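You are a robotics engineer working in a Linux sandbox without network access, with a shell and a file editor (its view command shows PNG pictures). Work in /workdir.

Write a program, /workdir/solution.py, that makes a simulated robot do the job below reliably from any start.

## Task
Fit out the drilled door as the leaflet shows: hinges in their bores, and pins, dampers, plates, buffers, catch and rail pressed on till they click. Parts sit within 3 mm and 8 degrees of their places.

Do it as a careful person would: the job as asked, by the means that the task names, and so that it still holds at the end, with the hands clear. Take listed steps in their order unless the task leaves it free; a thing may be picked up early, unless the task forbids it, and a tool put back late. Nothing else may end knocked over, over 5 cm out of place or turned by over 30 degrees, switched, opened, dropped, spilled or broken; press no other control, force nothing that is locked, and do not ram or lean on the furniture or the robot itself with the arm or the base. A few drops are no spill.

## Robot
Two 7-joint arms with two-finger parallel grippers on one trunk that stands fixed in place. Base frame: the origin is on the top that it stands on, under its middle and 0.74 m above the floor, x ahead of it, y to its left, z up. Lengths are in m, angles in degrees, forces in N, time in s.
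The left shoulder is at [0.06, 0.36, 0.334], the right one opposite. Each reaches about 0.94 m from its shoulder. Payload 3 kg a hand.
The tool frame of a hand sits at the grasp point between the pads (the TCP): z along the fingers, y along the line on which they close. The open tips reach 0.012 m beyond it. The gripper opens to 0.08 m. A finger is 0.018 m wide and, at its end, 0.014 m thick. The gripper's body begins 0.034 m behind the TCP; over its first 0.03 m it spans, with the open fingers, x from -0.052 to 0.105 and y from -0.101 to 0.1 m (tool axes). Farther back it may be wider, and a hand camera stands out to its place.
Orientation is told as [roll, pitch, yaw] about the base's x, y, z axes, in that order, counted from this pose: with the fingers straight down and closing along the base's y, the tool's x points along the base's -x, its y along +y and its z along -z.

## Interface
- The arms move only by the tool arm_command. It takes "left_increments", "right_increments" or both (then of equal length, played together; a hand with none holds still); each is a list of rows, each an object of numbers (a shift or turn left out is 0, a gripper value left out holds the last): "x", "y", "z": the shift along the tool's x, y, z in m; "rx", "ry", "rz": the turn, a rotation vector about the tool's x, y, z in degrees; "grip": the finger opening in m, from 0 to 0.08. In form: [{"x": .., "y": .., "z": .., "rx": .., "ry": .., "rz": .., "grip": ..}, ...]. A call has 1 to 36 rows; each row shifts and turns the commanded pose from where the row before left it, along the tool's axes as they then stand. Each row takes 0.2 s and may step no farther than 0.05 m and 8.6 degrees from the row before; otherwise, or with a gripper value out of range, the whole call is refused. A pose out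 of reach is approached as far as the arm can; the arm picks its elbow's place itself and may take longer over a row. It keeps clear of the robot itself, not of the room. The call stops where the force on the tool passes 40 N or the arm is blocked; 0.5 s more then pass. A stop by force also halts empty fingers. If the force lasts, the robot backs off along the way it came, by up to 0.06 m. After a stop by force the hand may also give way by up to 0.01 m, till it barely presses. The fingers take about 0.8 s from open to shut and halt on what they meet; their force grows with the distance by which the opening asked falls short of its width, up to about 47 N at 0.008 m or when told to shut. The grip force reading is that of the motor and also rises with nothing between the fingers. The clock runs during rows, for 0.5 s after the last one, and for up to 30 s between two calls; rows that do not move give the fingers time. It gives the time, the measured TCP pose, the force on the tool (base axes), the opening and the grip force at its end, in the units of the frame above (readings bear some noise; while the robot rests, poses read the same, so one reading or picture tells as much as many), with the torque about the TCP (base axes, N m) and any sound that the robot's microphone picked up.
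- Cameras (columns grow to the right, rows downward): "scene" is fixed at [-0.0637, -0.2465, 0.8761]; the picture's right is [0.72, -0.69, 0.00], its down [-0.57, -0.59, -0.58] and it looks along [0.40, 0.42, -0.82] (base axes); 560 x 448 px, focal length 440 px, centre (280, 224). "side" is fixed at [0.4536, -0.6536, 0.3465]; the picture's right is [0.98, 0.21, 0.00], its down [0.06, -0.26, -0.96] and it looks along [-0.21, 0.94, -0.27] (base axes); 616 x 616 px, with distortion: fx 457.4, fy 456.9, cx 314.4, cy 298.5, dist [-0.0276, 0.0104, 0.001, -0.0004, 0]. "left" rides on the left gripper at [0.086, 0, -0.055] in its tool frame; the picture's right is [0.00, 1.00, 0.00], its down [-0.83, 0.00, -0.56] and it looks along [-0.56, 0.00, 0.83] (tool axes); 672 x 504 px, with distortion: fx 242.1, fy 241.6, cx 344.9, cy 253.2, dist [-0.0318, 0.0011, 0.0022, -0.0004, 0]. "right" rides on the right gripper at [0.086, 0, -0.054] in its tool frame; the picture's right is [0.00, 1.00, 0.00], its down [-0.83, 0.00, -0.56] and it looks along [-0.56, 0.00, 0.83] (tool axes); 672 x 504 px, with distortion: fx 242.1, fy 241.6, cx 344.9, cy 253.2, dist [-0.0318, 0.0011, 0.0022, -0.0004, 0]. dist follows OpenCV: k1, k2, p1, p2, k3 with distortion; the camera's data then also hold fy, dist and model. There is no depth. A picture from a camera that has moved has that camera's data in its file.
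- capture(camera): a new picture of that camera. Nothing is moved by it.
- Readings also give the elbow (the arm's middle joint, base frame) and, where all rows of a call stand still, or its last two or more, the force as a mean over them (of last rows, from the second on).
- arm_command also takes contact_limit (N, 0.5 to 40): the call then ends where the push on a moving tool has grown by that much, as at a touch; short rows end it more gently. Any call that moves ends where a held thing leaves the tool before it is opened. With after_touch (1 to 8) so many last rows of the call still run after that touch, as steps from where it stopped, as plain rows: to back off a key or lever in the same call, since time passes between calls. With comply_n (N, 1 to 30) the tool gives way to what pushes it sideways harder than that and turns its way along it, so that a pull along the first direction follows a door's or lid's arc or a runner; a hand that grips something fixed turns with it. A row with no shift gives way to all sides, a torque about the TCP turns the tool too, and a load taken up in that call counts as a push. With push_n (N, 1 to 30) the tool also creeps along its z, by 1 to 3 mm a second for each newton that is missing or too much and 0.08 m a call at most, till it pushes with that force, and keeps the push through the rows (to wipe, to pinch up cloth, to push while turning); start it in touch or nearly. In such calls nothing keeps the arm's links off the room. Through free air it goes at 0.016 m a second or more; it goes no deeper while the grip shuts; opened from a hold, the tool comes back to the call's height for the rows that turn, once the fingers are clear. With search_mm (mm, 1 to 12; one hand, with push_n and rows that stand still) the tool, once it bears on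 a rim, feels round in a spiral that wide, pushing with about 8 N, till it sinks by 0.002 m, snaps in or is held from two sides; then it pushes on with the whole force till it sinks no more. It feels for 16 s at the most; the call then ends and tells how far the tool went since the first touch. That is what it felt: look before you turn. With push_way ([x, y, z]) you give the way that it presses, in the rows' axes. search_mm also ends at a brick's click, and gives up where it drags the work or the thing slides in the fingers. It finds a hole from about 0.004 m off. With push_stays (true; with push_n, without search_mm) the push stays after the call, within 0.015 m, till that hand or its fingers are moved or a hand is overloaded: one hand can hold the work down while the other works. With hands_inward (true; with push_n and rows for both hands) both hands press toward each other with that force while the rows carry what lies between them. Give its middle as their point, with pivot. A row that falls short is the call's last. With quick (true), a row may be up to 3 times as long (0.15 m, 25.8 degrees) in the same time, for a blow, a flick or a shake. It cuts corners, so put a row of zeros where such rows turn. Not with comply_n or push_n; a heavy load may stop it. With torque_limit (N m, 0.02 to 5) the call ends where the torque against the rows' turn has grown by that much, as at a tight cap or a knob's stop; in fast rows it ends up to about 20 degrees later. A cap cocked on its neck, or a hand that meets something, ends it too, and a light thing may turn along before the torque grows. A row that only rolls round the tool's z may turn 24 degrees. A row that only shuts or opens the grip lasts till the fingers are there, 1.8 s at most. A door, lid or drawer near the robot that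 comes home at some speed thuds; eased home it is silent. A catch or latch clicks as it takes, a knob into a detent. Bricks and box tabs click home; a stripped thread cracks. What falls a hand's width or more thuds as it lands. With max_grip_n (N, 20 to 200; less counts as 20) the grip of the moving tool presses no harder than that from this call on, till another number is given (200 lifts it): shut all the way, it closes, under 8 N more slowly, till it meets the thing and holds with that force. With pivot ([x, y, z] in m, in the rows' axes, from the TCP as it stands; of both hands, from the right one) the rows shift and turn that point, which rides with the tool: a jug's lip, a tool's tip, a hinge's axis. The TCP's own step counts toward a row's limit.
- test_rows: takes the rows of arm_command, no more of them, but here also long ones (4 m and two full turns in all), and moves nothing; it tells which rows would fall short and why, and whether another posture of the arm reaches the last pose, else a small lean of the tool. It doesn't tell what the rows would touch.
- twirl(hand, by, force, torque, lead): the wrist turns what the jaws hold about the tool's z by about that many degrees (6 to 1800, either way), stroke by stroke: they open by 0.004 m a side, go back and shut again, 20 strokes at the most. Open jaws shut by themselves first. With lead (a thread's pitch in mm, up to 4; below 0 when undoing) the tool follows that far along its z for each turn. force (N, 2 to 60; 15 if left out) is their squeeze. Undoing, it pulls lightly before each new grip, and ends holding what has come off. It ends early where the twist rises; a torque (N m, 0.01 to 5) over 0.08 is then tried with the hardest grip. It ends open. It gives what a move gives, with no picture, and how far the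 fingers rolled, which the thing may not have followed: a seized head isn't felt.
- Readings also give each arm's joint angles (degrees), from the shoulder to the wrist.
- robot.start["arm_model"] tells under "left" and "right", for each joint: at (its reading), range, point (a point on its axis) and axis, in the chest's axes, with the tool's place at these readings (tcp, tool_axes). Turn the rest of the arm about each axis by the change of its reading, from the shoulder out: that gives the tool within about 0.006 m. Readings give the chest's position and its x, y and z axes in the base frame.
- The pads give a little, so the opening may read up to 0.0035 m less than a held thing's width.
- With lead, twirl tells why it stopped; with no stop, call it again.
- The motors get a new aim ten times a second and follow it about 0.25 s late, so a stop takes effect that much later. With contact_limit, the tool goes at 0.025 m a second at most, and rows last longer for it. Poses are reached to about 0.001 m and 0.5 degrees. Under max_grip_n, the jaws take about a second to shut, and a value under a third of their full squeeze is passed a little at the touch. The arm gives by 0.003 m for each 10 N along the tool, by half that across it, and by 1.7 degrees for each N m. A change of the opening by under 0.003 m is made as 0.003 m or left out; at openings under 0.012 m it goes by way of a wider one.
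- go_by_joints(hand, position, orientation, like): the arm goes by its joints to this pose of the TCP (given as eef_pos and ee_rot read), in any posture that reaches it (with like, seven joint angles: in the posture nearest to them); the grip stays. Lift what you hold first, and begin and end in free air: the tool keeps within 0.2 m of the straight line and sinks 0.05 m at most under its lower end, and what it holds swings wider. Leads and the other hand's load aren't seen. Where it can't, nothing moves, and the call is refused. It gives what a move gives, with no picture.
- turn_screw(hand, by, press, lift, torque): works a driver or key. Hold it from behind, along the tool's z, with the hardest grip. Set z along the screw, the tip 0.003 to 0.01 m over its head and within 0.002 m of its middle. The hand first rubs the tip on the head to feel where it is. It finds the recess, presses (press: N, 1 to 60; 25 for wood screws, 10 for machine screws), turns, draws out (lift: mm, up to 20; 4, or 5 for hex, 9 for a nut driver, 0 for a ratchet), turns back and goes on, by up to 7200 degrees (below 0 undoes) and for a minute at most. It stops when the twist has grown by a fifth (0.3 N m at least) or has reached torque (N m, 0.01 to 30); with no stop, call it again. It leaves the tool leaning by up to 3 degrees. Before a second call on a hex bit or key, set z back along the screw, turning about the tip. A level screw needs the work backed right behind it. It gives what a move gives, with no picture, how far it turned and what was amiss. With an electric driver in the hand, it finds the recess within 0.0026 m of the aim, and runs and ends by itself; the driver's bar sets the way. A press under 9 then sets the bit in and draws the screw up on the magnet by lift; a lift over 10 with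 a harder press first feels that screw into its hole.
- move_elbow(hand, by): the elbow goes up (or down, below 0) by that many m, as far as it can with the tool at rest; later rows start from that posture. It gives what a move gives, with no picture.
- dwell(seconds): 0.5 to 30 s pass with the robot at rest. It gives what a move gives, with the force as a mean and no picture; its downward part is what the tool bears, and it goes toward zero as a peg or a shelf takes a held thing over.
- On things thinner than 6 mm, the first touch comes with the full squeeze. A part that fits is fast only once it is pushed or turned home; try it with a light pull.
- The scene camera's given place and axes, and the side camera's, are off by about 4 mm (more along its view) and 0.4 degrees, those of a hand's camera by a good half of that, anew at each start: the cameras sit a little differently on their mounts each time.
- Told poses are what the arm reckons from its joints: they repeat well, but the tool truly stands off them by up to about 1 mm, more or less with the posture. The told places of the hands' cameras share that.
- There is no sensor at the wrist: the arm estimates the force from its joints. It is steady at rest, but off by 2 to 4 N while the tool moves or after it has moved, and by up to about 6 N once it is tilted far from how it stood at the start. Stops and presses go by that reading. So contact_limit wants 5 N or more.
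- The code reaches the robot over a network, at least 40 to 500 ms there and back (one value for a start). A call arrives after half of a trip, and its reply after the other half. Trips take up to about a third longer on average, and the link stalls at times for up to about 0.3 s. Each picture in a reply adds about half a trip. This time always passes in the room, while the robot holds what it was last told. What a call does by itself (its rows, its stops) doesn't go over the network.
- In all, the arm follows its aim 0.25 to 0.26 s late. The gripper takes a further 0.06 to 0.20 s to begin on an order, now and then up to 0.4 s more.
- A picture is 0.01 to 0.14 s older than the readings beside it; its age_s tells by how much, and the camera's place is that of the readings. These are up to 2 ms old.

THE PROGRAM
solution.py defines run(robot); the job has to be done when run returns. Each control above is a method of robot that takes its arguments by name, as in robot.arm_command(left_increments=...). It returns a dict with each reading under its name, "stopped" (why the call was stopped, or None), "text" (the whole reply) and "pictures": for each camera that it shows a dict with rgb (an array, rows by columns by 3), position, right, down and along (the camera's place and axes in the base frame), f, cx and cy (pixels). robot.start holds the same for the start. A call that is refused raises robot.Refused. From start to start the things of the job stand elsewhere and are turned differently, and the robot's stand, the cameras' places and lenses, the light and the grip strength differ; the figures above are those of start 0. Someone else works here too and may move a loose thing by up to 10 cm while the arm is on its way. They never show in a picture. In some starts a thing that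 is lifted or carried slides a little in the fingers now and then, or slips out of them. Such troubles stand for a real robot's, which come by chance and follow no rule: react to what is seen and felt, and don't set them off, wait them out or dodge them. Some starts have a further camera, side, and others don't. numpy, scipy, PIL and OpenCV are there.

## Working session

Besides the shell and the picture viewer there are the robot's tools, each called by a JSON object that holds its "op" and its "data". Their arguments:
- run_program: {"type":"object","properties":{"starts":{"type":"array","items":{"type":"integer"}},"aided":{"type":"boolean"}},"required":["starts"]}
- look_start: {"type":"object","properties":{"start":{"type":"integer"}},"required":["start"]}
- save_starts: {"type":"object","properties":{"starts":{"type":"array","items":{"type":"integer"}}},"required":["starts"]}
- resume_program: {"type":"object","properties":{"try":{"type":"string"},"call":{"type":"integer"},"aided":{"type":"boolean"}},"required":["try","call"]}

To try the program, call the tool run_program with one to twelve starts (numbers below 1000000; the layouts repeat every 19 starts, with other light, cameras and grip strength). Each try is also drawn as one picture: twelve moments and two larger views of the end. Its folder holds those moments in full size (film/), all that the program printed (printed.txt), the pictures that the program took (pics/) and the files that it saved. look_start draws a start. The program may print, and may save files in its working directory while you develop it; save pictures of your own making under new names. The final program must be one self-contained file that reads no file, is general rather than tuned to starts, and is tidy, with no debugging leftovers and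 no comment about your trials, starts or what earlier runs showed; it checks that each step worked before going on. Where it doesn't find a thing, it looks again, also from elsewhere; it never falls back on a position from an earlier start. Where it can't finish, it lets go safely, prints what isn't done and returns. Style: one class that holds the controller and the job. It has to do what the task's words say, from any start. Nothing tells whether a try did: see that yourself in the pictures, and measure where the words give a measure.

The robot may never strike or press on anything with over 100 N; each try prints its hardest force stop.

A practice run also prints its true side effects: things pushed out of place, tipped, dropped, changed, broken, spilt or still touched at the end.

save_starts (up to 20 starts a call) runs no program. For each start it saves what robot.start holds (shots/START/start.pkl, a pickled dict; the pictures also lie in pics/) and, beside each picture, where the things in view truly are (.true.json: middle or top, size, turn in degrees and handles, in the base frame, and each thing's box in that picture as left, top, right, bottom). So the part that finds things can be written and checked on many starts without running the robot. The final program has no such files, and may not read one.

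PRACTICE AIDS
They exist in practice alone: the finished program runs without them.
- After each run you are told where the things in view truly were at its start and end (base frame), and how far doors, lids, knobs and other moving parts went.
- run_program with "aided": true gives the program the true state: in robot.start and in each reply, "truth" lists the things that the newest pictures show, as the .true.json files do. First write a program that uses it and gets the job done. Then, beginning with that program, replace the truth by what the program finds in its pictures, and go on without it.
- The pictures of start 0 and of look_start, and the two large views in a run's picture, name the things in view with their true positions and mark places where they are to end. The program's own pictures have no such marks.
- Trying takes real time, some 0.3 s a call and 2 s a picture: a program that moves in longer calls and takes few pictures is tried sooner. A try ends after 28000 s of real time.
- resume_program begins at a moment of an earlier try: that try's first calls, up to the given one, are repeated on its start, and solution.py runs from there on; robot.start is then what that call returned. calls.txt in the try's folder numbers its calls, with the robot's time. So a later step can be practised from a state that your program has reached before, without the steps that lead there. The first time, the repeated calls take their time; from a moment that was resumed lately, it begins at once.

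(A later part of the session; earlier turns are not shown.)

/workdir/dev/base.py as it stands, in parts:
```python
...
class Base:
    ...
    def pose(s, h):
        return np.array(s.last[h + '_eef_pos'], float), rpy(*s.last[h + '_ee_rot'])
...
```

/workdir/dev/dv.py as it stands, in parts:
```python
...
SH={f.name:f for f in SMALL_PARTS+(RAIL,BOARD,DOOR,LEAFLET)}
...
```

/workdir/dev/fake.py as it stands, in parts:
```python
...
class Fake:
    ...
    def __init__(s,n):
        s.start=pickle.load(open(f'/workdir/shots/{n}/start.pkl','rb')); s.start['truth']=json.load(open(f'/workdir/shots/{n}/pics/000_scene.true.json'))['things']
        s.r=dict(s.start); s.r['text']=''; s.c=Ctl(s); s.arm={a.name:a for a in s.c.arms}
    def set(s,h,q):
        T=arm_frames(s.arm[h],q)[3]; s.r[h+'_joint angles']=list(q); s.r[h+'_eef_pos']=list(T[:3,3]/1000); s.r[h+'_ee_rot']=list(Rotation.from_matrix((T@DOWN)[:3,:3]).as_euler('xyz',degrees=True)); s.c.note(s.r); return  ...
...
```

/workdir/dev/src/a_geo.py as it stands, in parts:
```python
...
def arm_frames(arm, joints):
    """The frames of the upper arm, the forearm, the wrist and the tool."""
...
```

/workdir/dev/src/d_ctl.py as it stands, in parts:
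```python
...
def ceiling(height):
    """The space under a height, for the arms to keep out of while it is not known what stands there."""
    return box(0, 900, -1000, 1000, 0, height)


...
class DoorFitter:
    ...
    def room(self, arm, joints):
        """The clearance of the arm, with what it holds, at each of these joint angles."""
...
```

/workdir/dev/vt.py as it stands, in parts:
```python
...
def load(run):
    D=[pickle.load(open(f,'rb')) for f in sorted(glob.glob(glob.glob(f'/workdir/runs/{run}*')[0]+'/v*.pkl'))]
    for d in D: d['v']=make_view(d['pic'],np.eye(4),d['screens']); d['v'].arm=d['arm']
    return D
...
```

```bash
cd /workdir/runs; ls; for r in 009* 010* 011*; do echo == $r; grep -v "^#\|view" $r/log.txt | cut -c1-230; tail -1 $r/log.txt | cut -c1-60; done
```

```text
002_start0
003_start0
004_start0
005_start2
006_start4
007_start4
008_start0
009_start11
009_start17
009_start3
== 009_start11
    workplace [(array([311.7, 191.1,   9. ]), np.float64(-0.2), np.float64(0.56)), (array([290.2, 196.9,  27. ]), np.float64(-0.2), np.float64(0.69)), (array([466.1, 195. ,  -0. ]), np.float64(-0.4), np.float64(0.46))]
    calibrated 4 0.9 [290.9 194.7  27. ] [0.  0.  0.3] [-0.8 -0.2 -0.7] [-0.3 -2.3 -4. ]
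    calibrated 4 0.9 [289.7 194.6  27. ] [ 0.1 -0.  -0. ] [3.3 0.2 2.8] [ 0.4  1.1 -0.5]
    refit board [ 1.7  4.  -0. ] [0.  0.  0.3] 5987.12 12545.53
    refit door [1.9 0.2 0. ] [ 0.  -0.   0.3] 4760.82 7125.19
    refit leaflet [ 0.3  2.4 -0. ] [ 0.  -0.   0.2] 2446.58 5971.14
    found rail [ 313.8 -119.8   39.5] 0
    refit rail [-1.1  4.   1.8] [-0.  -0.   0.4] 990.77 1956.98
    survey [327.8 466.    9. ] (315, 300)
    candidate [132.8 526.    7. ] 0.83 damper 83.2
    found damper [126.9 532.   10.5] 83.2
    candidate [207.8 490.   16. ] 0.67 plate 45.81
    found plate [221.2 481.4  22.1] 45.81
    candidate [318.8 421.   16. ] 0.6 plate 23.46
    found plate [321.4 436.7  15.7] 23.46
    candidate [411.8 556.   16. ] 0.6 plate 19.73
    found plate [396.9 552.   10.3] 19.73
    candidate [216.8 565.   16. ] 0.56 plate 93.02
    found plate [229.3 571.5  21.2] 93.02
    candidate [318.8 469.   16. ] 0.55 damper -2.08
    candidate [213.8 580.    7. ] 0.47 damper 40.07
    found damper [224.6 575.9  20.7] 40.07
    candidate [375.8 298.   34. ] 0.47 buffer -3.9
    candidate [219.8 499.   16. ] 0.45 plate 25.42
    found plate [222.6 484.   22.2] 25.42
    candidate [333.8 607.    7. ] 0.41 damper 67.61
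    found damper [326.7 595.9  11.1] 67.61
    candidate [132.8 556.    7. ] 0.38 damper 8.57
    candidate [207.8 457.   16. ] 0.36 plate -0.62
    candidate [201.8 565.   16. ] 0.35 damper 11.37
    found damper [206.4 578.2  21. ] 11.37
    candidate [198.8 478.   16. ] 0.35 pin -11.6
    candidate [345.8 454.   16. ] 0.34 damper -6.27
    candidate [333.8 475.   16. ] 0.34 plate -13.41
    candidate [144.8 517.    7. ] 0.33 pin 0.93
    candidate [375.8 313.   34. ] 0.33 pin 20.99
    found pin [373.7 323.7  36.3] 20.99
    candidate [222.8 550.   16. ] 0.32 damper 1.14
    candidate [ 78.8 448.    7. ] 0.31 hinge 33.88
    found hinge [ 86.3 433.2  32.2] 33.88
    candidate [345.8 436.   16. ] 0.31 damper 7.94
    candidate [147.8 532.    7. ] 0.31 damper 14.15
    found damper [134.2 535.5   8.9] 14.15
    candidate [252.8 580.    7. ] 0.3 plate -2.5
    refit board [-2.2 -0.5 -0. ] [ 0.  -0.  -0.3] 9622.17 16900.3
    refit door [-1.9 -0.2 -0. ] [ 0.   0.  -0.3] 4275.08 6123.92
    refit leaflet [-2.7 -3.6 -0. ] [ 0.  -0.   0.7] 1372.14 3753.24
    found rail [ 310.1 -120.4   39.5] 0
    refit rail [-0.6  0.8  0.9] [-0.   0.   0.1] 1409.48 2708.29
    survey [328.8 -79.9   9. ] (315, 300)
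    candidate [ 268.8 -163.9   16. ] 0.85 buffer 40.89
    found buffer [ 271.1 -165.8   16.2] 40.89
    candidate [451.8 -76.9  16. ] 0.84 buffer 22.15
    found buffer [452.1 -76.2  17.4] 22.15
    candidate [271.8 -88.9  16. ] 0.81 pin 30.18
    found pin [270.6 -89.6  15.8] 30.18
    candidate [166.8 -91.9  16. ] 0.71 pin 19.87
    found pin [165.  -87.6  14.3] 19.87
    candidate [193.8 -43.9  32. ] 0.57 pin 20.96
    found pin [194.7 -45.   29.9] 20.96
    candidate [286.8 -43.9  32. ] 0.48 pin 14.5
    found pin [286.5 -45.4  22.7] 14.5
    candidate [376.8  91.1  34. ] 0.44 plate -9.0
    candidate [ 148.8 -178.9    7. ] 0.43 catch 45.44
    found catch [ 156.  -178.6   19.8] 45.44
    candidate [ 187.8 -115.9   32. ] 0.43 catch 14.59
    found catch [ 183.7 -120.4   15.7] 14.59
    candidate [439.8 -67.9  16. ] 0.4 buffer 19.82
    found buffer [451.  -75.3  18.4] 19.82
    candidate [52.8 19.1  7. ] 0.37 damper 4.65
    candidate [181.8 -94.9  16. ] 0.36 pin 16.21
    found pin [167.7 -92.9  15.6] 16.21
    candidate [46.8 34.1  7. ] 0.35 pin 0.01
    candidate [241.8 -43.9  32. ] 0.34 buffer -14.14
    candidate [ 259.8 -151.9   16. ] 0.32 buffer 30.51
    found buffer [ 266.  -161.6   11.8] 30.51
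    candidate [331.8 -43.9  32. ] 0.32 buffer -8.3
    candidate [286.8 -85.9  16. ] 0.31 pin 19.16
    found pin [272.5 -88.   14.6] 19.16
    candidate [ 145.8 -193.9    7. ] 0.3 catch 20.44
    found catch [ 153.3 -179.5   17.9] 20.44
    candidate [55.8  4.1  7. ] 0.3 pin 2.52
    inspect damper [(58, 'damper', np.float64(-0.0)), (45, 'damper', np.float64(0.0)), (31, 'damper', np.float64(0.0)), (0, 'catch', np.float64(-0.0))] [127.5 533.3  10.9]
    TRUTH damper [127. 534.  11.] yaw -100.0 tilt 90 mine-true [ 0.5 -0.7 -0.1] my tilt 90 yaw -188
    SETBACK no place to look from
    inspect plate [(114, 'hinge', np.float64(1.0)), (-6, 'pin', np.float64(-0.0)), (-8, 'pin', np.float64(0.1)), (-18, 'damper', np.float64(-0.0))] [326.1 444.4  44.1]
    TRUTH hinge [325. 445.  44.] yaw -90.0 tilt 0 mine-true [ 1.1 -0.6  0.1] my tilt 0 yaw -90
    inspect plate [(-18, 'plate', np.float64(0.1)), (-18, 'plate', np.float64(-0.1)), (-23, 'plate', np.float64(0.3)), (-27, 'plate', np.float64(0.1))] [408.7 552.   10.3]
    refit board [-1.1 -1.4 -0. ] [-0.  -0.   0.3] 2414.6 5347.59
    refit door [ 2.4 -1.1  0. ] [-0.   0.   0.4] 1923.05 3029.39
    refit leaflet [0.5 3.1 0. ] [ 0.   0.  -0.3] 1692.08 4725.04
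    survey [396.9 552.   10.3] (140, 140)
    candidate [330.9 456.   16. ] 0.69 hinge 149.82
    found hinge [326.5 444.3  44.3] 149.82
    candidate [411.9 537.   16. ] 0.61 damper -16.12
    candidate [381.9 522.   16. ] 0.54 plate -14.77
    candidate [402.9 525.   16. ] 0.52 hinge 102.57
    found hinge [405.7 512.7  16.9] 102.57
    candidate [336.9 471.   16. ] 0.39 damper -0.57
    candidate [327.9 591.    7. ] 0.39 damper 68.02
    found damper [326.1 597.1  11.5] 68.02
    candidate [303.9 414.   16. ] 0.36 damper -11.07
    candidate [423.9 528.   16. ] 0.35 damper -23.46
    candidate [339.9 414.   16. ] 0.32 damper -15.42
    SETBACK the plate has been moved
    SETBACK no place to look from
    inspect damper [(1, 'pin', np.float64(0.0)), (0, 'catch', np.float64(0.0)), (-3, 'damper', np.float64(-0.0)), (-6, 'damper', np.float64(0.1))] [215.4 566.8   6. ]
    refit board [ 3.4  0.5 -0. ] [-0.  0.  0.] 2235.22 4368.18
    refit door [ 0.2  0.6 -0. ] [-0.  0.  0.] 2069.25 3055.24
    refit leaflet [0.2 1.6 0. ] [ 0.  -0.  -0.3] 1282.69 3058.12
    survey [224.6 575.9  20.7] (140, 140)
    candidate [134.6 524.9   7. ] 0.72 damper 78.72
    found damper [127.2 532.2  11.2] 78.72
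    candidate [221.6 473.9  16. ] 0.68 plate 78.25
    found plate [222.1 480.4  22.3] 78.25
    candidate [221.6 578.9   7. ] 0.6 plate 66.66
    found plate [229.6 571.6  21.4] 66.66
    candidate [326.6 605.9   7. ] 0.5 damper 81.6
    found damper [326.4 597.2  11.1] 81.6
    candidate [206.6 473.9  16. ] 0.43 plate 36.75
    found plate [219.1 479.6  22.5] 36.75
    candidate [206.6 575.9   7. ] 0.42 plate 7.93
    candidate [131.6 509.9   7. ] 0.38 damper 17.11
    found damper [125.9 519.9  11.5] 17.11
    candidate [128.6 554.9   7. ] 0.37 damper -4.93
    candidate [224.6 503.9  16. ] 0.34 damper 24.88
    found damper [221.9 490.3  19.9] 24.88
    candidate [212.6 590.9   7. ] 0.31 plate 8.16
    candidate [233.6 461.9  16. ] 0.31 plate 29.75
    found plate [225.5 474.8  23.4] 29.75
    SETBACK the damper has been moved
    inspect pin [(-13, 'buffer', np.float64(1.0)), (-23, 'pin', np.float64(1.0)), (-35, 'buffer', np.float64(1.0)), (-40, 'buffer', np.float64(0.0))] [374.5 311.8  27. ]
    refit board [ 0.   0.5 -0. ] [-0.   0.  -0.1] 3844.45 6518.46
    refit door [-0.9  0.3  0. ] [ 0.  -0.  -0.1] 3963.44 5102.43
    refit leaflet [ 0.9 -2.  -0. ] [ 0.  -0.   0.2] 3364.76 7865.06
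    survey [373.7 323.7  36.3] (140, 140)
    candidate [331.7 434.7  16. ] 0.61 hinge 138.93
    found hinge [325.8 444.1  44.9] 138.93
    candidate [376.7 296.7  34. ] 0.46 buffer -12.48
    candidate [337.7 419.7  16. ] 0.37 damper -7.33
    candidate [343.7 461.7  16. ] 0.36 plate -5.92
    candidate [373.7 281.7  34. ] 0.33 buffer -14.09
    candidate [376.7 311.7  34. ] 0.31 buffer -22.0
    SETBACK the pin has been moved
    inspect hinge [(5, 'plate', np.float64(-1.0)), (1, 'plate', np.float64(1.0)), (0, 'buffer', np.float64(0.0)), (-1, 'pin', np.float64(-1.0))] [ 79.9 431.3   9.6]
    refit board [-0.3  0.1 -0. ] [ 0.  -0.   0.1] 2204.14 3580.71
    refit door [-0.   0.3  0. ] [ 0.   0.  -0.1] 1760.25 2353.84
    refit leaflet [ 0.4  4.1 -0. ] [ 0.  -0.  -1.3] 491.61 1441.6
    survey [ 86.3 433.2  32.2] (140, 140)
    candidate [125.3 538.2   7. ] 0.46 damper 76.61
    found damper [127.3 532.6  11.3] 76.61
    candidate [ 74.3 448.2   7. ] 0.3 damper 1.01
    SETBACK the hinge has been moved
    refit rail [-0.3 -1.5 -0.1] [-1.  -0.1 -0.1] 457.86 926.49
    TRUTH rail [ 310. -120.   40.] yaw 0.0 tilt 0 mine-true [-0.9 -0.5  0.3] my tilt 1 yaw -0
    inspect buffer [(42, 'buffer', np.float64(-0.0)), (19, 'buffer', np.float64(-1.0)), (13, 'buffer', np.float64(1.0)), (11, 'buffer', np.float64(0.0))] [ 268.3 -167.    16.4]
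    TRUTH buffer [ 269. -167.   16.] yaw -140.0 tilt 90 mine-true [-0.7 -0.   0.4] my tilt 90 yaw -142
    inspect buffer [(7, 'buffer', np.float64(-0.1)), (-2, 'buffer', np.float64(-1.0)), (-5, 'pin', np.float64(-0.0)), (-6, 'buffer', np.float64(-0.1))] [448.4 -72.2  16.3]
    refit board [-2.3  0.3 -0. ] [-0.  -0.  -0.3] 5121.9 8570.62
    refit door [-1.3  0.1 -0. ] [ 0.  -0.  -0.3] 2849.58 4011.79
    refit leaflet [-0.9 -5.3 -0. ] [ 0. -0.  1.] 2063.37 4896.32
    survey [452.1 -76.2  17.4] (140, 140)
    candidate [452.1 -73.2  16. ] 0.85 buffer 33.27
    found buffer [449.3 -72.7  16.9] 33.27
    candidate [335.1 -46.2  32. ] 0.34 buffer -4.91
    candidate [452.1 -58.2  16. ] 0.33 buffer 29.76
    found buffer [452.3 -72.1  16.3] 29.76
    SETBACK the buffer has been moved
    inspect pin [(12, 'pin', np.float64(1.0)), (2, 'pin', np.float64(-1.0)), (-3, 'buffer', np.float64(0.0)), (-6, 'pin', np.float64(0.0))] [271.8 -93.4  21.1]
    TRUTH pin [272. -88.  15.] yaw 24.0 tilt 90 mine-true [-0.2 -5.4  6.1] my tilt 6 yaw -90
    inspect pin [(16, 'pin', np.float64(-0.1)), (10, 'pin', np.float64(1.0)), (0, 'pin', np.float64(-1.0)), (-4, 'catch', np.float64(0.2))] [166.1 -89.7  15.6]
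    TRUTH pin [165. -88.  15.] yaw 23.0 tilt 90 mine-true [ 1.1 -1.7  0.6] my tilt 90 yaw 25
    inspect pin [(26, 'pin', np.float64(1.0)), (13, 'pin', np.float64(1.0)), (9, 'pin', np.float64(-1.0)), (2, 'pin', np.float64(0.1))] [194.8 -45.3  24.4]
    TRUTH pin [195. -45.  24.] yaw -90.0 tilt 0 mine-true [-0.2 -0.3  0.4] my tilt 0 yaw -90
    inspect pin [(26, 'pin', np.float64(1.0)), (14, 'pin', np.float64(1.0)), (6, 'pin', np.float64(-1.0)), (6, 'pin', np.float64(0.0))] [286.7 -45.7  24.5]
    TRUTH pin [287. -45.  24.] yaw -90.0 tilt 0 mine-true [-0.3 -0.7  0.5] my tilt 0 yaw -90
    inspect catch [(31, 'catch', np.float64(1.0)), (10, 'pin', np.float64(1.0)), (7, 'buffer', np.float64(1.0)), (3, 'catch', np.float64(0.1))] [ 157.1 -178.9   19.9]
    TRUTH catch [ 156. -178.   20.] yaw -30.0 tilt 0 mine-true [ 1.1 -0.9 -0.1] my tilt 0 yaw -90
    SETBACK no place to look from
    inspect pin [(-1, 'pin', np.float64(0.0)), (-2, 'pin', np.float64(1.0)), (-9, 'pin', np.float64(-0.1)), (-10, 'pin', np.float64(-1.0))] [164.3 -88.1  12.7]
    refit board [-0.6  0.8 -0. ] [ 0.  -0.   0.4] 4167.41 7016.74
    refit door [0.4 0.5 0. ] [0.  0.  0.3] 1506.73 2109.81
    refit leaflet [ 1.3 -0.7  0. ] [ 0.   0.  -0.3] 469.5 1320.38
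    survey [167.7 -92.9  15.6] (140, 140)
    candidate [ 269.7 -164.9   16. ] 0.85 buffer 46.16
    found buffer [ 270.  -167.1   16. ] 46.16
    candidate [275.7 -89.9  16. ] 0.76 pin 34.17
    found pin [273.2 -88.4  15.1] 34.17
    candidate [167.7 -89.9  16. ] 0.69 pin 27.91
    found pin [166.2 -89.1  14.6] 27.91
    candidate [ 158.7 -176.9   16. ] 0.66 catch 46.27
    found catch [ 157.5 -178.9   20. ] 46.27
    candidate [197.7 -44.9  32. ] 0.59 pin 24.52
    found pin [196.3 -45.   23.3] 24.52
    candidate [287.7 -41.9  32. ] 0.49 pin 22.7
    found pin [287.9 -43.7  23.8] 22.7
    candidate [ 188.7 -116.9   32. ] 0.4 buffer -3.19
    candidate [ 284.7 -101.9   16. ] 0.35 pin 16.58
    found pin [275.2 -94.2  19.9] 16.58
    candidate [242.7 -44.9  32. ] 0.34 buffer -16.18
    SETBACK the pin has been moved
#230 t588 w1030 L J err [-0.3 -0.2  0. ] dq 2 -> [329.7 639.
== 009_start17
    workplace [(array([311.6,  91.8,   9. ]), np.float64(-0.1), np.float64(0.6)), (array([289.4,  92. ,  27. ]), np.float64(0.1), np.float64(0.75)), (array([462.8,  91.4,  -0. ]), np.float64(0.3), np.float64(0.48))]
    calibrated 4 0.83 [290.4  94.1  27. ] [ 0.  -0.2 -0. ] [-0.1  0.5 -1.8] [-3.   0.4  0.8]
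    calibrated 4 0.84 [288.8  94.4  27. ] [-0.1 -0.1  0.4] [ 1.9 -2.   1.6] [ 0.7  1.7 -1. ]
    refit board [-0.5  1.3 -0. ] [ 0.  -0.  -0.2] 5046.81 11769.19
    refit door [ 1.4 -0.5  0. ] [ 0.  -0.  -0.4] 4985.57 8299.65
    refit leaflet [1.6 3.3 0. ] [ 0.   0.  -0.5] 2591.26 6481.43
    found rail [ 309.8 -221.9   39.5] 0
    refit rail [1.3 1.  5. ] [-0.  -0.1 -2.8] 649.02 1445.02
    survey [326.9 366.7   9. ] (315, 300)
    candidate [299.9 510.7   7. ] 0.88 damper 76.62
    found damper [297.3 518.   10.7] 76.62
    candidate [338.9 378.7  16. ] 0.78 hinge 104.31
    found hinge [347.3 376.6  44.3] 104.31
    candidate [230.9 507.7   7. ] 0.75 damper 88.45
    found damper [219.2 498.4  15.4] 88.45
    candidate [233.9 336.7  16. ] 0.67 plate 59.0
    found plate [235.5 339.   19. ] 59.0
    candidate [164.9 480.7   7. ] 0.63 damper 35.37
    found damper [152.7 488.7   9.3] 35.37
    candidate [521.9 384.7   7. ] 0.61 hinge 107.12
    found hinge [519.6 370.4  35.3] 107.12
    candidate [158.9 471.7  16. ] 0.46 plate 49.19
    found plate [146.8 484.3  10.3] 49.19
    candidate [227.9 321.7  16. ] 0.46 plate 53.96
    found plate [235.5 336.5  21.2] 53.96
    candidate [338.9 348.7  16. ] 0.45 plate 5.16
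    candidate [512.9 396.7   7. ] 0.43 pin -10.54
    candidate [224.9 360.7  16. ] 0.41 damper 29.56
    found damper [234.6 349.8  19.7] 29.56
    candidate [497.9 393.7   7. ] 0.4 pin -23.74
    candidate [521.9 345.7   7. ] 0.39 pin -22.74
    candidate [377.9 192.7  34. ] 0.39 plate 1.47
    candidate [179.9 477.7   7. ] 0.38 pin 15.04
    found pin [169.2 477.4  11.6] 15.04
    candidate [530.9 396.7   7. ] 0.38 pin -13.0
    candidate [305.9 540.7   7. ] 0.38 damper 12.26
    found damper [301.9 531.9  11.9] 12.26
    candidate [353.9 417.7  16. ] 0.37 plate 5.67
    candidate [308.9 498.7   7. ] 0.36 pin 17.06
    found pin [307.4 511.   12.2] 17.06
    candidate [491.9 357.7   7. ] 0.35 pin -28.11
    candidate [233.9 477.7   7. ] 0.35 pin 7.53
    found pin [221.4 477.   11.5] 7.53
    candidate [233.9 522.7   7. ] 0.33 pin 18.37
    found pin [230.  512.    6.3] 18.37
< truncated lines 261-364 >
...efit rail [-0.8 -1.2 -0.2] [-1.3 -0.2 -0. ] 472.88 1060.84
    TRUTH rail [ 310. -220.   40.] yaw 0.0 tilt 0 mine-true [-1.1 -1.  -0.4] my tilt 1 yaw 0
    inspect pin [(12, 'pin', np.float64(1.0)), (6, 'pin', np.float64(-0.0)), (-1, 'pin', np.float64(-1.0)), (-3, 'buffer', np.float64(0.0))] [ 133.9 -187.1   14. ]
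    TRUTH pin [ 131. -189.    6.] yaw 32.0 tilt 90 mine-true [2.9 1.9 8. ] my tilt 0 yaw -90
    inspect pin [(-2, 'buffer', np.float64(-0.0)), (-3, 'pin', np.float64(1.0)), (-4, 'pin', np.float64(-1.0)), (-6, 'pin', np.float64(-0.0))] [ 242.8 -181.5   14.5]
    refit board [-1.3  3.5  0. ] [-0.  -0.   0.2] 4168.18 8254.21
    refit door [-0.6  1.9  0. ] [-0.  -0.   0.2] 1520.74 2870.26
    refit leaflet [0.4 5.5 0. ] [-0.   0.   0.5] 344.88 839.33
    found rail [ 310.4 -220.3   39.5] 0
    refit rail [-0.3  0.2  1. ] [ 0.  -0.1  0.1] 536.61 1211.69
    survey [ 241.7 -181.9   15.2] (140, 140)
    candidate [ 130.7 -187.9    7. ] 0.93 pin 31.68
    found pin [ 128.7 -190.2    4.5] 31.68
    candidate [ 346.7 -112.9   16. ] 0.84 pin 34.58
    found pin [ 344.5 -110.4   16.3] 34.58
    candidate [ 241.7 -181.9   16. ] 0.83 pin 36.32
    found pin [ 242.2 -181.    16.2] 36.32
    candidate [ 205.7 -178.9   16. ] 0.83 pin 21.12
    found pin [ 204.2 -179.2   15.9] 21.12
    candidate [ 232.7 -289.9    7. ] 0.65 catch 29.7
    found catch [ 229.1 -291.4   10.6] 29.7
    candidate [ 355.7 -124.9   16. ] 0.38 pin 17.77
    found pin [ 350.5 -118.6   14.9] 17.77
    candidate [ 337.7 -124.9   16. ] 0.38 pin 18.22
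    found pin [ 348.7 -119.1   16.3] 18.22
    candidate [ 232.7 -193.9   16. ] 0.36 pin 29.76
    found pin [ 240.3 -182.2   14.5] 29.76
    candidate [ 196.7 -145.9   32. ] 0.35 plate -18.21
    candidate [ 289.7 -142.9   32. ] 0.34 buffer -17.31
    candidate [ 184.7 -217.9   32. ] 0.33 buffer -11.99
    candidate [ 334.7 -142.9   32. ] 0.32 buffer -22.98
    candidate [ 241.7 -142.9   32. ] 0.32 buffer -12.61
    candidate [ 196.7 -127.9   16. ] 0.3 pin -15.3
    SETBACK the pin has been moved
    inspect buffer [(15, 'buffer', np.float64(-0.1)), (13, 'buffer', np.float64(-1.0)), (5, 'buffer', np.float64(0.1)), (-3, 'buffer', np.float64(1.0))] [ 296.5 -317.8    6.8]
    TRUTH buffer [ 297. -318.    7.] yaw 31.0 tilt 90 mine-true [-0.5  0.2 -0.2] my tilt 97 yaw -235
    inspect buffer [(3, 'buffer', np.float64(-0.1)), (-5, 'buffer', np.float64(0.1)), (-13, 'buffer', np.float64(-1.0)), (-19, 'catch', np.float64(-0.1))] [ 346.3 -311.9    7. ]
    refit board [-2.3 -0.2 -0. ] [ 0.  -0.   0.2] 5147.58 8983.04
    refit door [-1.3  0.1 -0. ] [0.  0.  0.2] 1992.16 3134.77
    refit leaflet [-1.8 -0.4  0. ] [0.  0.  1.3] 1185.86 3304.25
    found rail [ 309.1 -220.5   39.5] 0
    refit rail [-0.4  0.4  1.1] [-0.   0.   0.1] 700.71 1548.86
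    survey [ 342.9 -313.5    6.8] (140, 140)
    candidate [ 342.9 -313.5    7. ] 0.86 buffer 29.72
    found buffer [ 342.3 -313.7    4.9] 29.72
    candidate [ 297.9 -316.5    7. ] 0.82 buffer 35.52
    found buffer [ 299.1 -316.5    5. ] 35.52
    candidate [ 231.9 -289.5    7. ] 0.74 catch 38.65
    found catch [ 230.8 -290.9   12.1] 38.65
    candidate [ 357.9 -313.5    7. ] 0.31 buffer 35.57
    found buffer [ 342.3 -313.2    6.6] 35.57
    candidate [ 309.9 -307.5    7. ] 0.31 buffer 35.87
    found buffer [ 299.1 -316.6    5. ] 35.87
    SETBACK the buffer has been moved
#211 t577 w966 R J err [-0.2  0.4  0.1] dq 1 -> [ 329.8 -639
== 009_start3
    workplace [(array([ 310.5, -108.1,    9. ]), np.float64(-0.1), np.float64(0.67)), (array([ 289.5, -106.5,   27. ]), np.float64(0.1), np.float64(0.71)), (array([479.6, -98.8,  -0. ]), np.float64(0.2), np.float64(0.44))]
    calibrated 4 0.85 [ 288.4 -104.7   27. ] [-0.1 -0.1 -0.1] [-1.8 -0.2  1.5] [0.5 1.7 2.3]
    calibrated 4 0.84 [ 290.4 -103.9   27. ] [-0.1 -0.1 -0. ] [0.1 0.3 1.9] [1.  1.1 1.9]
    refit board [-0.7  1.  -0. ] [-0. -0. -0.] 4301.19 9217.63
    refit door [-2.3 -1.2 -0. ] [-0.   0.  -0.1] 4809.82 6911.07
    refit leaflet [-0.3  0.  -0. ] [ 0.  -0.  -0.9] 1285.76 3785.58
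    found rail [ 309.2 -422.    39.5] 0
    refit rail [-2.7  0.8  0.6] [-0.  -0.1 -0.9] 428.02 770.17
    survey [325.8 166.9   9. ] (315, 300)
    candidate [499.8 349.9   7. ] 0.69 damper 90.75
    found damper [502.3 346.2  11.5] 90.75
    candidate [409.8 226.9  16. ] 0.67 damper 113.01
    found damper [410.1 218.3  20.4] 113.01
    candidate [229.8 145.9  16. ] 0.61 plate 71.35
    found plate [235.  140.4  22.5] 71.35
    candidate [316.8 121.9  16. ] 0.6 damper 12.45
    found damper [315.7 121.   21.4] 12.45
    candidate [208.8 247.9  16. ] 0.55 plate 51.74
    found plate [218.6 246.4  18.5] 51.74
    candidate [319.8 169.9  16. ] 0.55 damper -2.19
    candidate [328.8 154.9  16. ] 0.51 hinge 138.59
    found hinge [323.5 145.3  43.5] 138.59
    candidate [295.8 367.9   7. ] 0.5 hinge 136.75
    found hinge [303.7 364.4  35. ] 136.75
    candidate [223.8 160.9  16. ] 0.36 damper 13.83
    found damper [235.4 151.1  22.3] 13.83
    candidate [334.8 169.9  16. ] 0.35 damper -12.12
    candidate [214.8 139.9  16. ] 0.35 damper 12.42
    found damper [227.3 140.1  19.1] 12.42
    candidate [502.8 364.9   7. ] 0.34 damper 18.18
    found damper [512.3 351.2   9.3] 18.18
    candidate [376.8  -4.1  34. ] 0.34 plate -5.64
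    candidate [211.8 262.9  16. ] 0.32 damper 9.69
    candidate [487.8 358.9   7. ] 0.31 damper 7.01
    refit board [0.6 2.4 0. ] [-0. -0.  0.] 9424.98 17563.46
    refit door [ 2.4  0.2 -0. ] [-0.  -0.   0.1] 5023.03 7737.88
    refit leaflet [ 1.  -0.2  0. ] [0.  0.  0.4] 2343.42 6264.64
    found rail [ 309.9 -419.6   39.5] 0
    refit rail [ 0.4 -0.2  0.3] [ 0.  -0.  -0.1] 1327.6 2870.58
    survey [ 324.3 -382.1    9. ] (315, 300)
    candidate [ 288.3 -517.1    7. ] 0.85 buffer 42.52
    found buffer [ 289.8 -517.2   10.4] 42.52
    candidate [ 354.3 -310.1   16. ] 0.83 pin 38.48
    found pin [ 352.3 -312.1   15.8] 38.48
    candidate [ 366.3 -493.1    7. ] 0.8 catch 43.33
    found catch [ 367.1 -493.2   12.1] 43.33
    candidate [ 486.3 -370.1    7. ] 0.8 buffer 31.4
    found buffer [ 484.1 -369.9   10.8] 31.4
    candidate [ 213.3 -382.1   16. ] 0.79 pin 34.03
    found pin [ 208.8 -379.8   13.1] 34.03
    candidate [ 324.3 -373.1   16. ] 0.74 pin 27.76
    found pin [ 323.4 -378.7   14.5] 27.76
    candidate [ 333.3 -343.1   32. ] 0.55 pin 30.97
    found pin [ 333.5 -344.7   26. ] 30.97
    candidate [ 378.3 -211.1   34. ] 0.42 plate -7.07
    candidate [ 327.3 -361.1   32. ] 0.41 pin 14.45
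    found pin [ 322.3 -375.    15.3] 14.45
    candidate [ 291.3 -343.1   32. ] 0.36 plate -1.63
    candidate [ 336.3 -364.1   16. ] 0.35 pin 12.57
    found pin [ 326.6 -369.7   13.8] 12.57
    candidate [  81.3 -274.1    7. ] 0.34 damper 3.35
    candidate [ 300.3 -508.1    7. ] 0.33 buffer 43.81
    found buffer [ 289.9 -517.     9.9] 43.81
    candidate [ 204.3 -394.1   16. ] 0.33 pin 23.88
    found pin [ 208.3 -380.3   14.8] 23.88
    candidate [  96.3 -280.1    7. ] 0.32 plate -10.06
    candidate [ 339.3 -316.1   16. ] 0.32 pin 38.15
    found pin [ 352.2 -312.2   15.7] 38.15
    candidate [ 243.3 -343.1   32. ] 0.31 plate 2.82
    candidate [ 228.3 -382.1   16. ] 0.31 pin 10.41
    found pin [ 213.6 -381.8   17. ] 10.41
    candidate [ 336.3 -382.1   16. ] 0.31 pin 13.55
    found pin [ 323.2 -378.    14.4] 13.55
    candidate [ 201.3 -343.1   32. ] 0.31 damper 1.35
    candidate [ 378.3 -196.1   34. ] 0.3 plate -7.63
    candidate [  69.3 -265.1    7. ] 0.3 damper -14.11
    inspect damper [(100, 'damper', np.float64(1.0)), (58, 'damper', np.float64(-1.0)), (7, 'damper', np.float64(-0.0)), (2, 'damper', np.float64(-0.0))] [502.2 346.1  11.7]
    TRUTH damper [503. 346.  11.] yaw -67.0 tilt 0 mine-true [-0.8  0.1  0.7] my tilt 0 yaw -68
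    inspect damper [(176, 'damper', np.float64(1.0)), (118, 'damper', np.float64(-1.0)), (50, 'damper', np.float64(0.0)), (47, 'plate', np.float64(1.0))] [410.1 218.7  20.3]
    TRUTH damper [411. 218.  20.] yaw 32.0 tilt 0 mine-true [-0.9  0.7  0.3] my tilt 0 yaw 32
    SETBACK no place to look from
    inspect damper [(2, 'pin', np.float64(-0.0)), (-3, 'buffer', np.float64(-0.1)), (-3, 'buffer', np.float64(0.1)), (-4, 'pin', np.float64(0.1))] [318.7 127.6  17.3]
    refit board [-1.  -2.3 -0. ] [ 0. -0.  0.] 3004.59 6657.87
    refit door [-2.1  0.2  0. ] [-0.  -0.  -0.1] 3737.77 4988.39
    refit leaflet [0.6 0.7 0. ] [ 0.   0.  -0.2] 862.46 1833.32
    survey [315.7 121.   21.4] (140, 140)
    candidate [225.7 142.   16. ] 0.67 plate 81.49
    found plate [234.6 140.8  21.2] 81.49
    candidate [402.7 226.   16. ] 0.65 damper 116.05
    found damper [410.2 218.8  20.7] 116.05
    candidate [318.7 121.   16. ] 0.6 plate -23.89
    candidate [327.7 133.   16. ] 0.53 hinge 131.77
    found hinge [324.  145.3  43.6] 131.77
    candidate [423.7 229.   16. ] 0.39 damper 68.84
    found damper [413.  219.9  20.4] 68.84
    candidate [219.7 157.   16. ] 0.38 damper 4.17
    candidate [333.7 118.   16. ] 0.36 damper -17.36
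    candidate [396.7 241.   16. ] 0.36 damper 40.75
    found damper [403.6 230.   20.6] 40.75
    candidate [378.7   1.   34. ] 0.36 plate -4.18
    candidate [210.7 142.   16. ] 0.34 damper -2.31
    candidate [252.7 130.   16. ] 0.32 damper 8.26
    SETBACK the damper has been moved
    inspect plate [(67, 'plate', np.float64(1.0)), (59, 'plate', np.float64(-1.0)), (31, 'damper', np.float64(-1.0)), (4, 'damper', np.float64(-1.0))] [220.  245.   20.2]
    TRUTH plate [221. 245.  21.] yaw -166.0 tilt 0 mine-true [-1.   0.  -0.8] my tilt 0 yaw -167
    inspect hinge [(125, 'hinge', np.float64(1.0)), (2, 'plate', np.float64(0.0)), (-3, 'damper', np.float64(-0.1)), (-4, 'damper', np.float64(-0.1))] [303.6 364.5  35.4]
    TRUTH hinge [305. 364.  35.] yaw 69.0 tilt 0 mine-true [-1.4  0.5  0.4] my tilt 0 yaw 69
    inspect damper [(10, 'damper', np.float64(1.0)), (2, 'catch', np.float64(-0.0)), (1, 'buffer', np.float64(0.0)), (0, 'buffer', np.float64(0.1))] [501.5 349.4  11.9]
    refit board [-4.8  0.8 -0. ] [-0.   0.  -0.2] 3066.24 5051.7
    refit door [ 0.  -0.3  0. ] [-0.  -0.   0.2] 1899.24 3321.0
    refit leaflet [-2.1  0.2 -0. ] [ 0. -0. -1.] 1718.74 4693.17
    survey [512.3 351.2   9.3] (140, 140)
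    candidate [506.3 345.2   7. ] 0.65 damper 89.02
    found damper [502.1 346.4  10.6] 89.02
    candidate [515.3 333.2   7. ] 0.43 damper 8.91
    SETBACK the damper has been moved
    refit rail [0.2 0.7 0.4] [0.1 0.3 0. ] 615.79 1230.3
    TRUTH rail [ 310. -420.   40.] yaw 0.0 tilt 0 mine-true [0.6 0.9 0.2] my tilt 0 yaw -0
    inspect buffer [(8, 'buffer', np.float64(-1.0)), (-4, 'buffer', np.float64(-0.1)), (-5, 'pin', np.float64(0.1)), (-6, 'pin', np.float64(-0.0))] [ 292.5 -519.3    9.4]
    refit board [ 4.7  1.7 -0. ] [-0. -0. -0.] 5215.73 10034.75
    refit door [2.6 0.4 0. ] [-0.  -0.  -0.1] 1932.09 3254.75
    refit leaflet [ 3.3 -2.6 -0. ] [ 0.  -0.   0.2] 1145.48 3809.49
    found rail [ 307.9 -419.4   39.5] 0
    refit rail [2.6 0.4 1. ] [-0.   0.1  0.1] 745.53 1771.66
    survey [ 289.8 -517.2   10.4] (140, 140)
    candidate [ 289.8 -517.2    7. ] 0.85 buffer 48.7
    found buffer [ 289.8 -517.1    9.9] 48.7
    candidate [ 364.8 -493.2    7. ] 0.63 catch 35.46
    found catch [ 367.4 -493.1   11.5] 35.46
    candidate [ 187.8 -424.2   32. ] 0.43 pin 8.59
    found pin [ 185.9 -422.6   16.9] 8.59
    SETBACK the buffer has been moved
    inspect pin [(-3, 'buffer', np.float64(-0.0)), (-4, 'buffer', np.float64(0.0)), (-7, 'pin', np.float64(-1.0)), (-11, 'pin', np.float64(1.0))] [ 354.4 -309.5   15.2]
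    refit board [ 0.2 -0.3  0. ] [-0.   0.   0.3] 5005.24 10138.75
    refit door [-0.3 -0.5 -0. ] [-0. -0. -0.] 3120.83 4459.53
    refit leaflet [ 0.   2.1 -0. ] [0.  0.  0.3] 1497.63 2964.4
    found rail [ 309.8 -419.6   39.5] 0
    refit rail [ 0.7  1.3 -1.7] [-0.1 -0.   0. ] 863.05 1482.49
    survey [ 352.3 -312.1   15.8] (140, 140)
    candidate [ 352.3 -309.1   16. ] 0.85 pin 20.4
    found pin [ 352.3 -312.    15.6] 20.4
    candidate [ 322.3 -375.1   16. ] 0.78 pin 32.93
    found pin [ 321.2 -376.9   14.9] 32.93
    candidate [ 334.3 -345.1   32. ] 0.54 pin 31.25
    found pin [ 333.4 -345.1   25.6] 31.25
    candidate [ 331.3 -363.1   16. ] 0.4 pin 33.28
    found pin [ 321.9 -375.5   15.2] 33.28
    candidate [ 337.3 -378.1   16. ] 0.33 pin 27.4
    found pin [ 322.  -377.6   15.9] 27.4
    candidate [ 337.3 -327.1   16. ] 0.33 pin 2.51
    candidate [ 379.3 -210.1   34. ] 0.33 buffer -3.03
    candidate [ 367.3 -312.1   16. ] 0.31 pin 15.97
    found pin [ 353.7 -311.1   15.5] 15.97
    candidate [ 289.3 -345.1   32. ] 0.31 buffer -15.71
    candidate [ 325.3 -357.1   32. ] 0.31 pin 18.9
    found pin [ 333.6 -344.6   24.4] 18.9
    candidate [ 241.3 -345.1   32. ] 0.31 buffer -15.99
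    SETBACK the pin has been moved
    inspect buffer [(44, 'buffer', np.float64(-0.1)), (23, 'buffer', np.float64(-1.0)), (22, 'buffer', np.float64(1.0)), (11, 'buffer', np.float64(0.0))] [ 487.  -367.7    7.5]
    TRUTH buffer [ 487. -368.    7.] yaw -150.0 tilt 90 mine-true [-0.   0.3  0.5] my tilt 97 yaw -61
    inspect pin [(1, 'pin', np.float64(1.0)), (-1, 'pin', np.float64(-0.1)), (-10, 'catch', np.float64(0.0)), (-10, 'pin', np.float64(-1.0))] [ 206.3 -379.5   21.5]
    refit board [0.  0.3 0. ] [-0.   0.   0.1] 4873.02 9323.57
    refit door [-0.   0.3  0. ] [-0.  -0.   0.1] 2580.21 3988.97
    refit leaflet [-0.5 -0.7  0. ] [ 0.   0.  -0.1] 2068.25 4916.33
    found rail [ 310.6 -419.3   39.5] 0
    refit rail [-0.7  0.2  0.8] [-0.   0.1 -0.3] 775.23 1563.05
    survey [ 208.8 -379.8   13.1] (140, 140)
    candidate [ 322.8 -373.8   16. ] 0.79 pin 27.38
    found pin [ 321.4 -376.8   16. ] 27.38
    candidate [ 211.8 -379.8   16. ] 0.69 pin 32.43
    found pin [ 208.4 -380.    15.3] 32.43
    candidate [ 334.8 -343.8   32. ] 0.53 pin 17.82
    found pin [ 334.3 -344.8   24.3] 17.82
    candidate [ 286.8 -343.8   32. ] 0.4 buffer -10.25
    candidate [ 184.8 -418.8   32. ] 0.38 buffer 2.76
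    candidate [ 346.8 -328.8   16. ] 0.37 pin 1.57
    candidate [ 196.8 -343.8   32. ] 0.37 plate -1.86
    candidate [ 346.8 -334.8   32. ] 0.37 pin 22.06
    found pin [ 333.7 -344.7   23.7] 22.06
    candidate [ 241.8 -343.8   32. ] 0.35 plate -10.3
    candidate [  70.8 -271.8    7. ] 0.35 damper 27.49
    found damper [  65.  -276.    15.2] 27.49
    candidate [ 331.8 -361.8   16. ] 0.35 pin 10.06
    found pin [ 326.3 -368.9   15.9] 10.06
    candidate [ 346.8 -352.8   32. ] 0.34 pin 22.15
    found pin [ 334.5 -345.    24.3] 22.15
    candidate [ 325.8 -355.8   32. ] 0.34 pin 19.15
    found pin [ 334.  -344.8   23.9] 19.15
    candidate [  85.8 -277.8    7. ] 0.31 damper 4.6
    SETBACK the pin has been moved
#191 t514 w898 R J err [0.2 0.2 0.4] dq 1 -> [ 330.2 -639.8 
== 010*
== 011*grep: 010*/log.txt: No such file or directory
tail: cannot open '010*/log.txt' for reading: No such file or directory
grep: 011*/log.txt: No such file or directory
tail: cannot open '011*/log.txt' for reading: No such file or directory
```

```bash
cd /workdir/runs; grep -n -B6 -A2 "stopped\|heard" 009_start17/log.txt | grep -v candidate | cut -c1-330 | head -24; echo; grep -n "stopped\|heard\|REFUSED" 009_start11/log.txt 009_start3/log.txt| cut -c1-330 | head; cd ../dev; python - <<'E'
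import pickle,glob,numpy as np
last=None
for f in sorted(glob.glob('/workdir/runs/009_start11/v*.pkl'))[:45]:
    d=pickle.load(open(f,'rb')); h=[t['centre'] for t in d['truth'] if t['name']=='cup hinge' and t['centre'][1]>.47]
    if h and h!=last: print(f[-8:],d['tag'],d['T'][:3,3].round(),h); last=h
E
```

```text
267-#133 t361 w638 L J err [-0.2  0.1  0.2] dq 2 -> [296.4 619.   52.8] [-10.3  18.5  36. ] F [4.4 2.2 0. ] gap 80.0 q [-71, 14, 20, 150, 1, 37, -14] 
268-    view 53 inspect/close_views
269-    inspect damper [(0, 'pin', np.float64(-1.0)), (-1, 'buffer', np.float64(1.0)), (-1, 'buffer', np.float64(-1.0)), (-1, 'pin', np.float64(0.1))] [297.9 525.9   9.7]
270-#135 t365 w644 L [0 0 0] x1 [80.0]  -> [296.5 618.9  52.8] [-10.2  18.5  36. ] F [4.5 2.4 0.2] gap 80.0 q [-71, 14, 20, 150, 1, 37, -14] 
271-    SETBACK no place to look from
272-#136 t376 w664 L J err [-0.7 -0.5 -0.1] dq 3 -> [476.5 107.4 392.5] [  0.1   0.  -70.5] F [2.  1.4 0.2] gap 80.0 q [-45, -35, 64, 122, 32, 77, -64] 
273:#137 t378 w666 L J err [ 267.9 -300.7  148.5] dq 64 -> [584.2 211.6 281.4] [ -3.2 -34.6 -46.2] F [-1.7  0.3  4.4] gap 79.8 q [-64, -17, 76, 137, 70, 39, -86] stops so far: 1, the hardest at 40 N | stopped (left hand): the force on the tool passed its limit at 40 N (the readings are from after the stop); the commanded pose is
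274-#138 t380 w668 L J err [-0.2  0.2 -0.6] dq 2 -> [570.5 229.8 313.6] [ -3.2 -34.7 -46. ] F [ 1.3  0.9 -0.2] gap 80.0 q [-53, -22, 61, 139, 68, 45, -84] stops so far: 1, the hardest at 40 N
275-#139 t382 w670 L J err [-0.4  0.8 -0.1] dq 5 -> [361.3 503.3 148. ] [-14.8   7.1 -20.9] F [2.5 1.4 0.2] gap 80.0 q [-85, -15, 60, 156, 24, 50, -65] stops so far: 1, the hardest at 40 N

009_start11/log.txt:376:#200 go_by_joints REFUSED it found no way there; nothing moved {'hand': 'left', 'position': [0.1459382898176607, -0.17859480101350675, 0.12061683670903856], 'orientation': [-19.415527086026813, 7.839849375160276, -116.9946245835776], 'like': [56.454782204244395, 28.20778110323937, 22.826765848866074, 113.
009_start11/log.txt:404:#224 go_by_joints REFUSED it found no way there; nothing moved {'hand': 'left', 'position': [0.18461317620895126, -0.16761337398214424, 0.19793804767222764], 'orientation': [-2.142211034930769, -8.637591438873063, 136.59392075442352], 'like': [53.33329102556024, 14.242313681235714, 23.336972956528314, 120
009_start11/log.txt:405:#225 go_by_joints REFUSED it found no way there; nothing moved {'hand': 'left', 'position': [0.1364854108091848, -0.17726618332826774, 0.18171354453733232], 'orientation': [-9.01687734315169, 17.845402151185983, -38.9614948092391], 'like': [58.1981708304358, 16.004142529106417, 19.620243442487805, 121.734
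009_start11/log.txt:406:#226 go_by_joints REFUSED it found no way there; nothing moved {'hand': 'left', 'position': [0.21477946142856774, -0.21832071806930867, 0.22625926048392792], 'orientation': [4.533691540443318, 5.464777721710884, 6.734972155398182], 'like': [74.75830142424172, 17.967001172545253, -0.9813092811677961, 109.6
009_start3/log.txt:338:#178 go_by_joints REFUSED it found no way there; nothing moved {'hand': 'right', 'position': [0.2938305728810044, -0.3383441759243333, 0.09238860206624426], 'orientation': [-10.404355144879032, 12.412360943033494, -11.165427911182864], 'like': [-109.09925856444347, 33.705122127879974, 100.09862750318314, 1
v001.pkl _run_module_as_main/_run_code/find_workplace [330. 150. 380.] [[0.39, 0.564, 0.044]]
v031.pkl inspect/close_views [433. 539.  85.] [[0.392, 0.566, 0.045]]
v032.pkl inspect/close_views [414. 518.  98.] [[0.405, 0.513, 0.017]]
```

```bash
cd /workdir/dev; cat > t3.py <<'E'
from dv import *
from fake import Fake
E
sed -i 's/s.c=Ctl(s)/s.c=DoorFitter(s)/' fake.py; cat >> t3.py <<'E'
r=Fake(17); c=r.c; a=c.arms[0]
d=pickle.load(open('/workdir/runs/009_start17/v053.pkl','rb'))
c.board,c.door,c.leaflet,*c.parts=[Record(shape=SH[n],pose=p) for n,p in d['things']]
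c.unknown=ceiling(0); print(a.name,c.leaflet.pose[:3,3])
r.set('right',np.array([-45,-30,-1,141,-1,69,0.]))
q0=np.array([-45,-35,64,122,32,77,-64.]); q1=np.array([-64,-17,76,137,70,39,-86.])
W=q0+np.outer(np.linspace(0,2.7,19),q1-q0)
T=arm_frames(a,W)[3]
for w,t,m in zip(W,T,c.room(a,W)): print(w.round(),t[:3,3].round(),m.round())
E
python t3.py; sed -n 273p ../runs/009_start17/log.txt | cut -c300-; grep -n "^13[5-9] " ../runs/009_start17/calls.txt
```

```text
left [464.9  94.2  -0. ]
[-45. -35.  64. 122.  32.  77. -64.] [476. 103. 390.] 20.0
[-48. -32.  66. 124.  38.  71. -67.] [498. 108. 370.] 20.0
[-51. -30.  68. 126.  43.  66. -71.] [518. 116. 352.] 20.0
[-54. -27.  69. 129.  49.  60. -74.] [537. 128. 336.] 20.0
[-56. -24.  71. 131.  55.  54. -77.] [553. 145. 320.] 20.0
[-59. -22.  73. 133.  60.  48. -80.] [567. 166. 305.] 20.0
[-62. -19.  75. 136.  66.  43. -84.] [578. 191. 289.] 7.0
[-65. -16.  77. 138.  72.  37. -87.] [583. 220. 272.] -10.0
[-68. -13.  78. 140.  78.  31. -90.] [583. 251. 254.] -18.0
[-71. -11.  80. 142.  83.  26. -94.] [577. 283. 235.] 4.0
[-74.  -8.  82. 144.  89.  20. -97.] [564. 314. 215.] 20.0
[ -76.   -5.   84.  147.   95.   14. -100.] [545. 344. 195.] 20.0
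[ -79.   -3.   86.  149.  100.    9. -104.] [519. 371. 175.] 20.0
[ -82.    0.   87.  151.  106.    3. -107.] [487. 394. 157.] 20.0
[ -85.    3.   89.  154.  112.   -3. -110.] [450. 413. 141.] 20.0
[ -88.    6.   91.  156.  118.   -9. -114.] [409. 425. 128.] 20.0
[ -91.    8.   93.  158.  123.  -14. -117.] [365. 432. 119.] 20.0
[ -93.   11.   95.  160.  129.  -20. -120.] [320. 434. 114.] 19.0
[ -96.   14.   96.  162.  135.  -26. -123.] [274. 430. 114.] 20.0
top); the commanded pose is now the measured one
135:135 364.9 s arm_command
136:136 375.8 s go_by_joints
137:137 378.0 s go_by_joints
138:138 379.5 s go_by_joints
139:139 381.5 s go_by_joints
```

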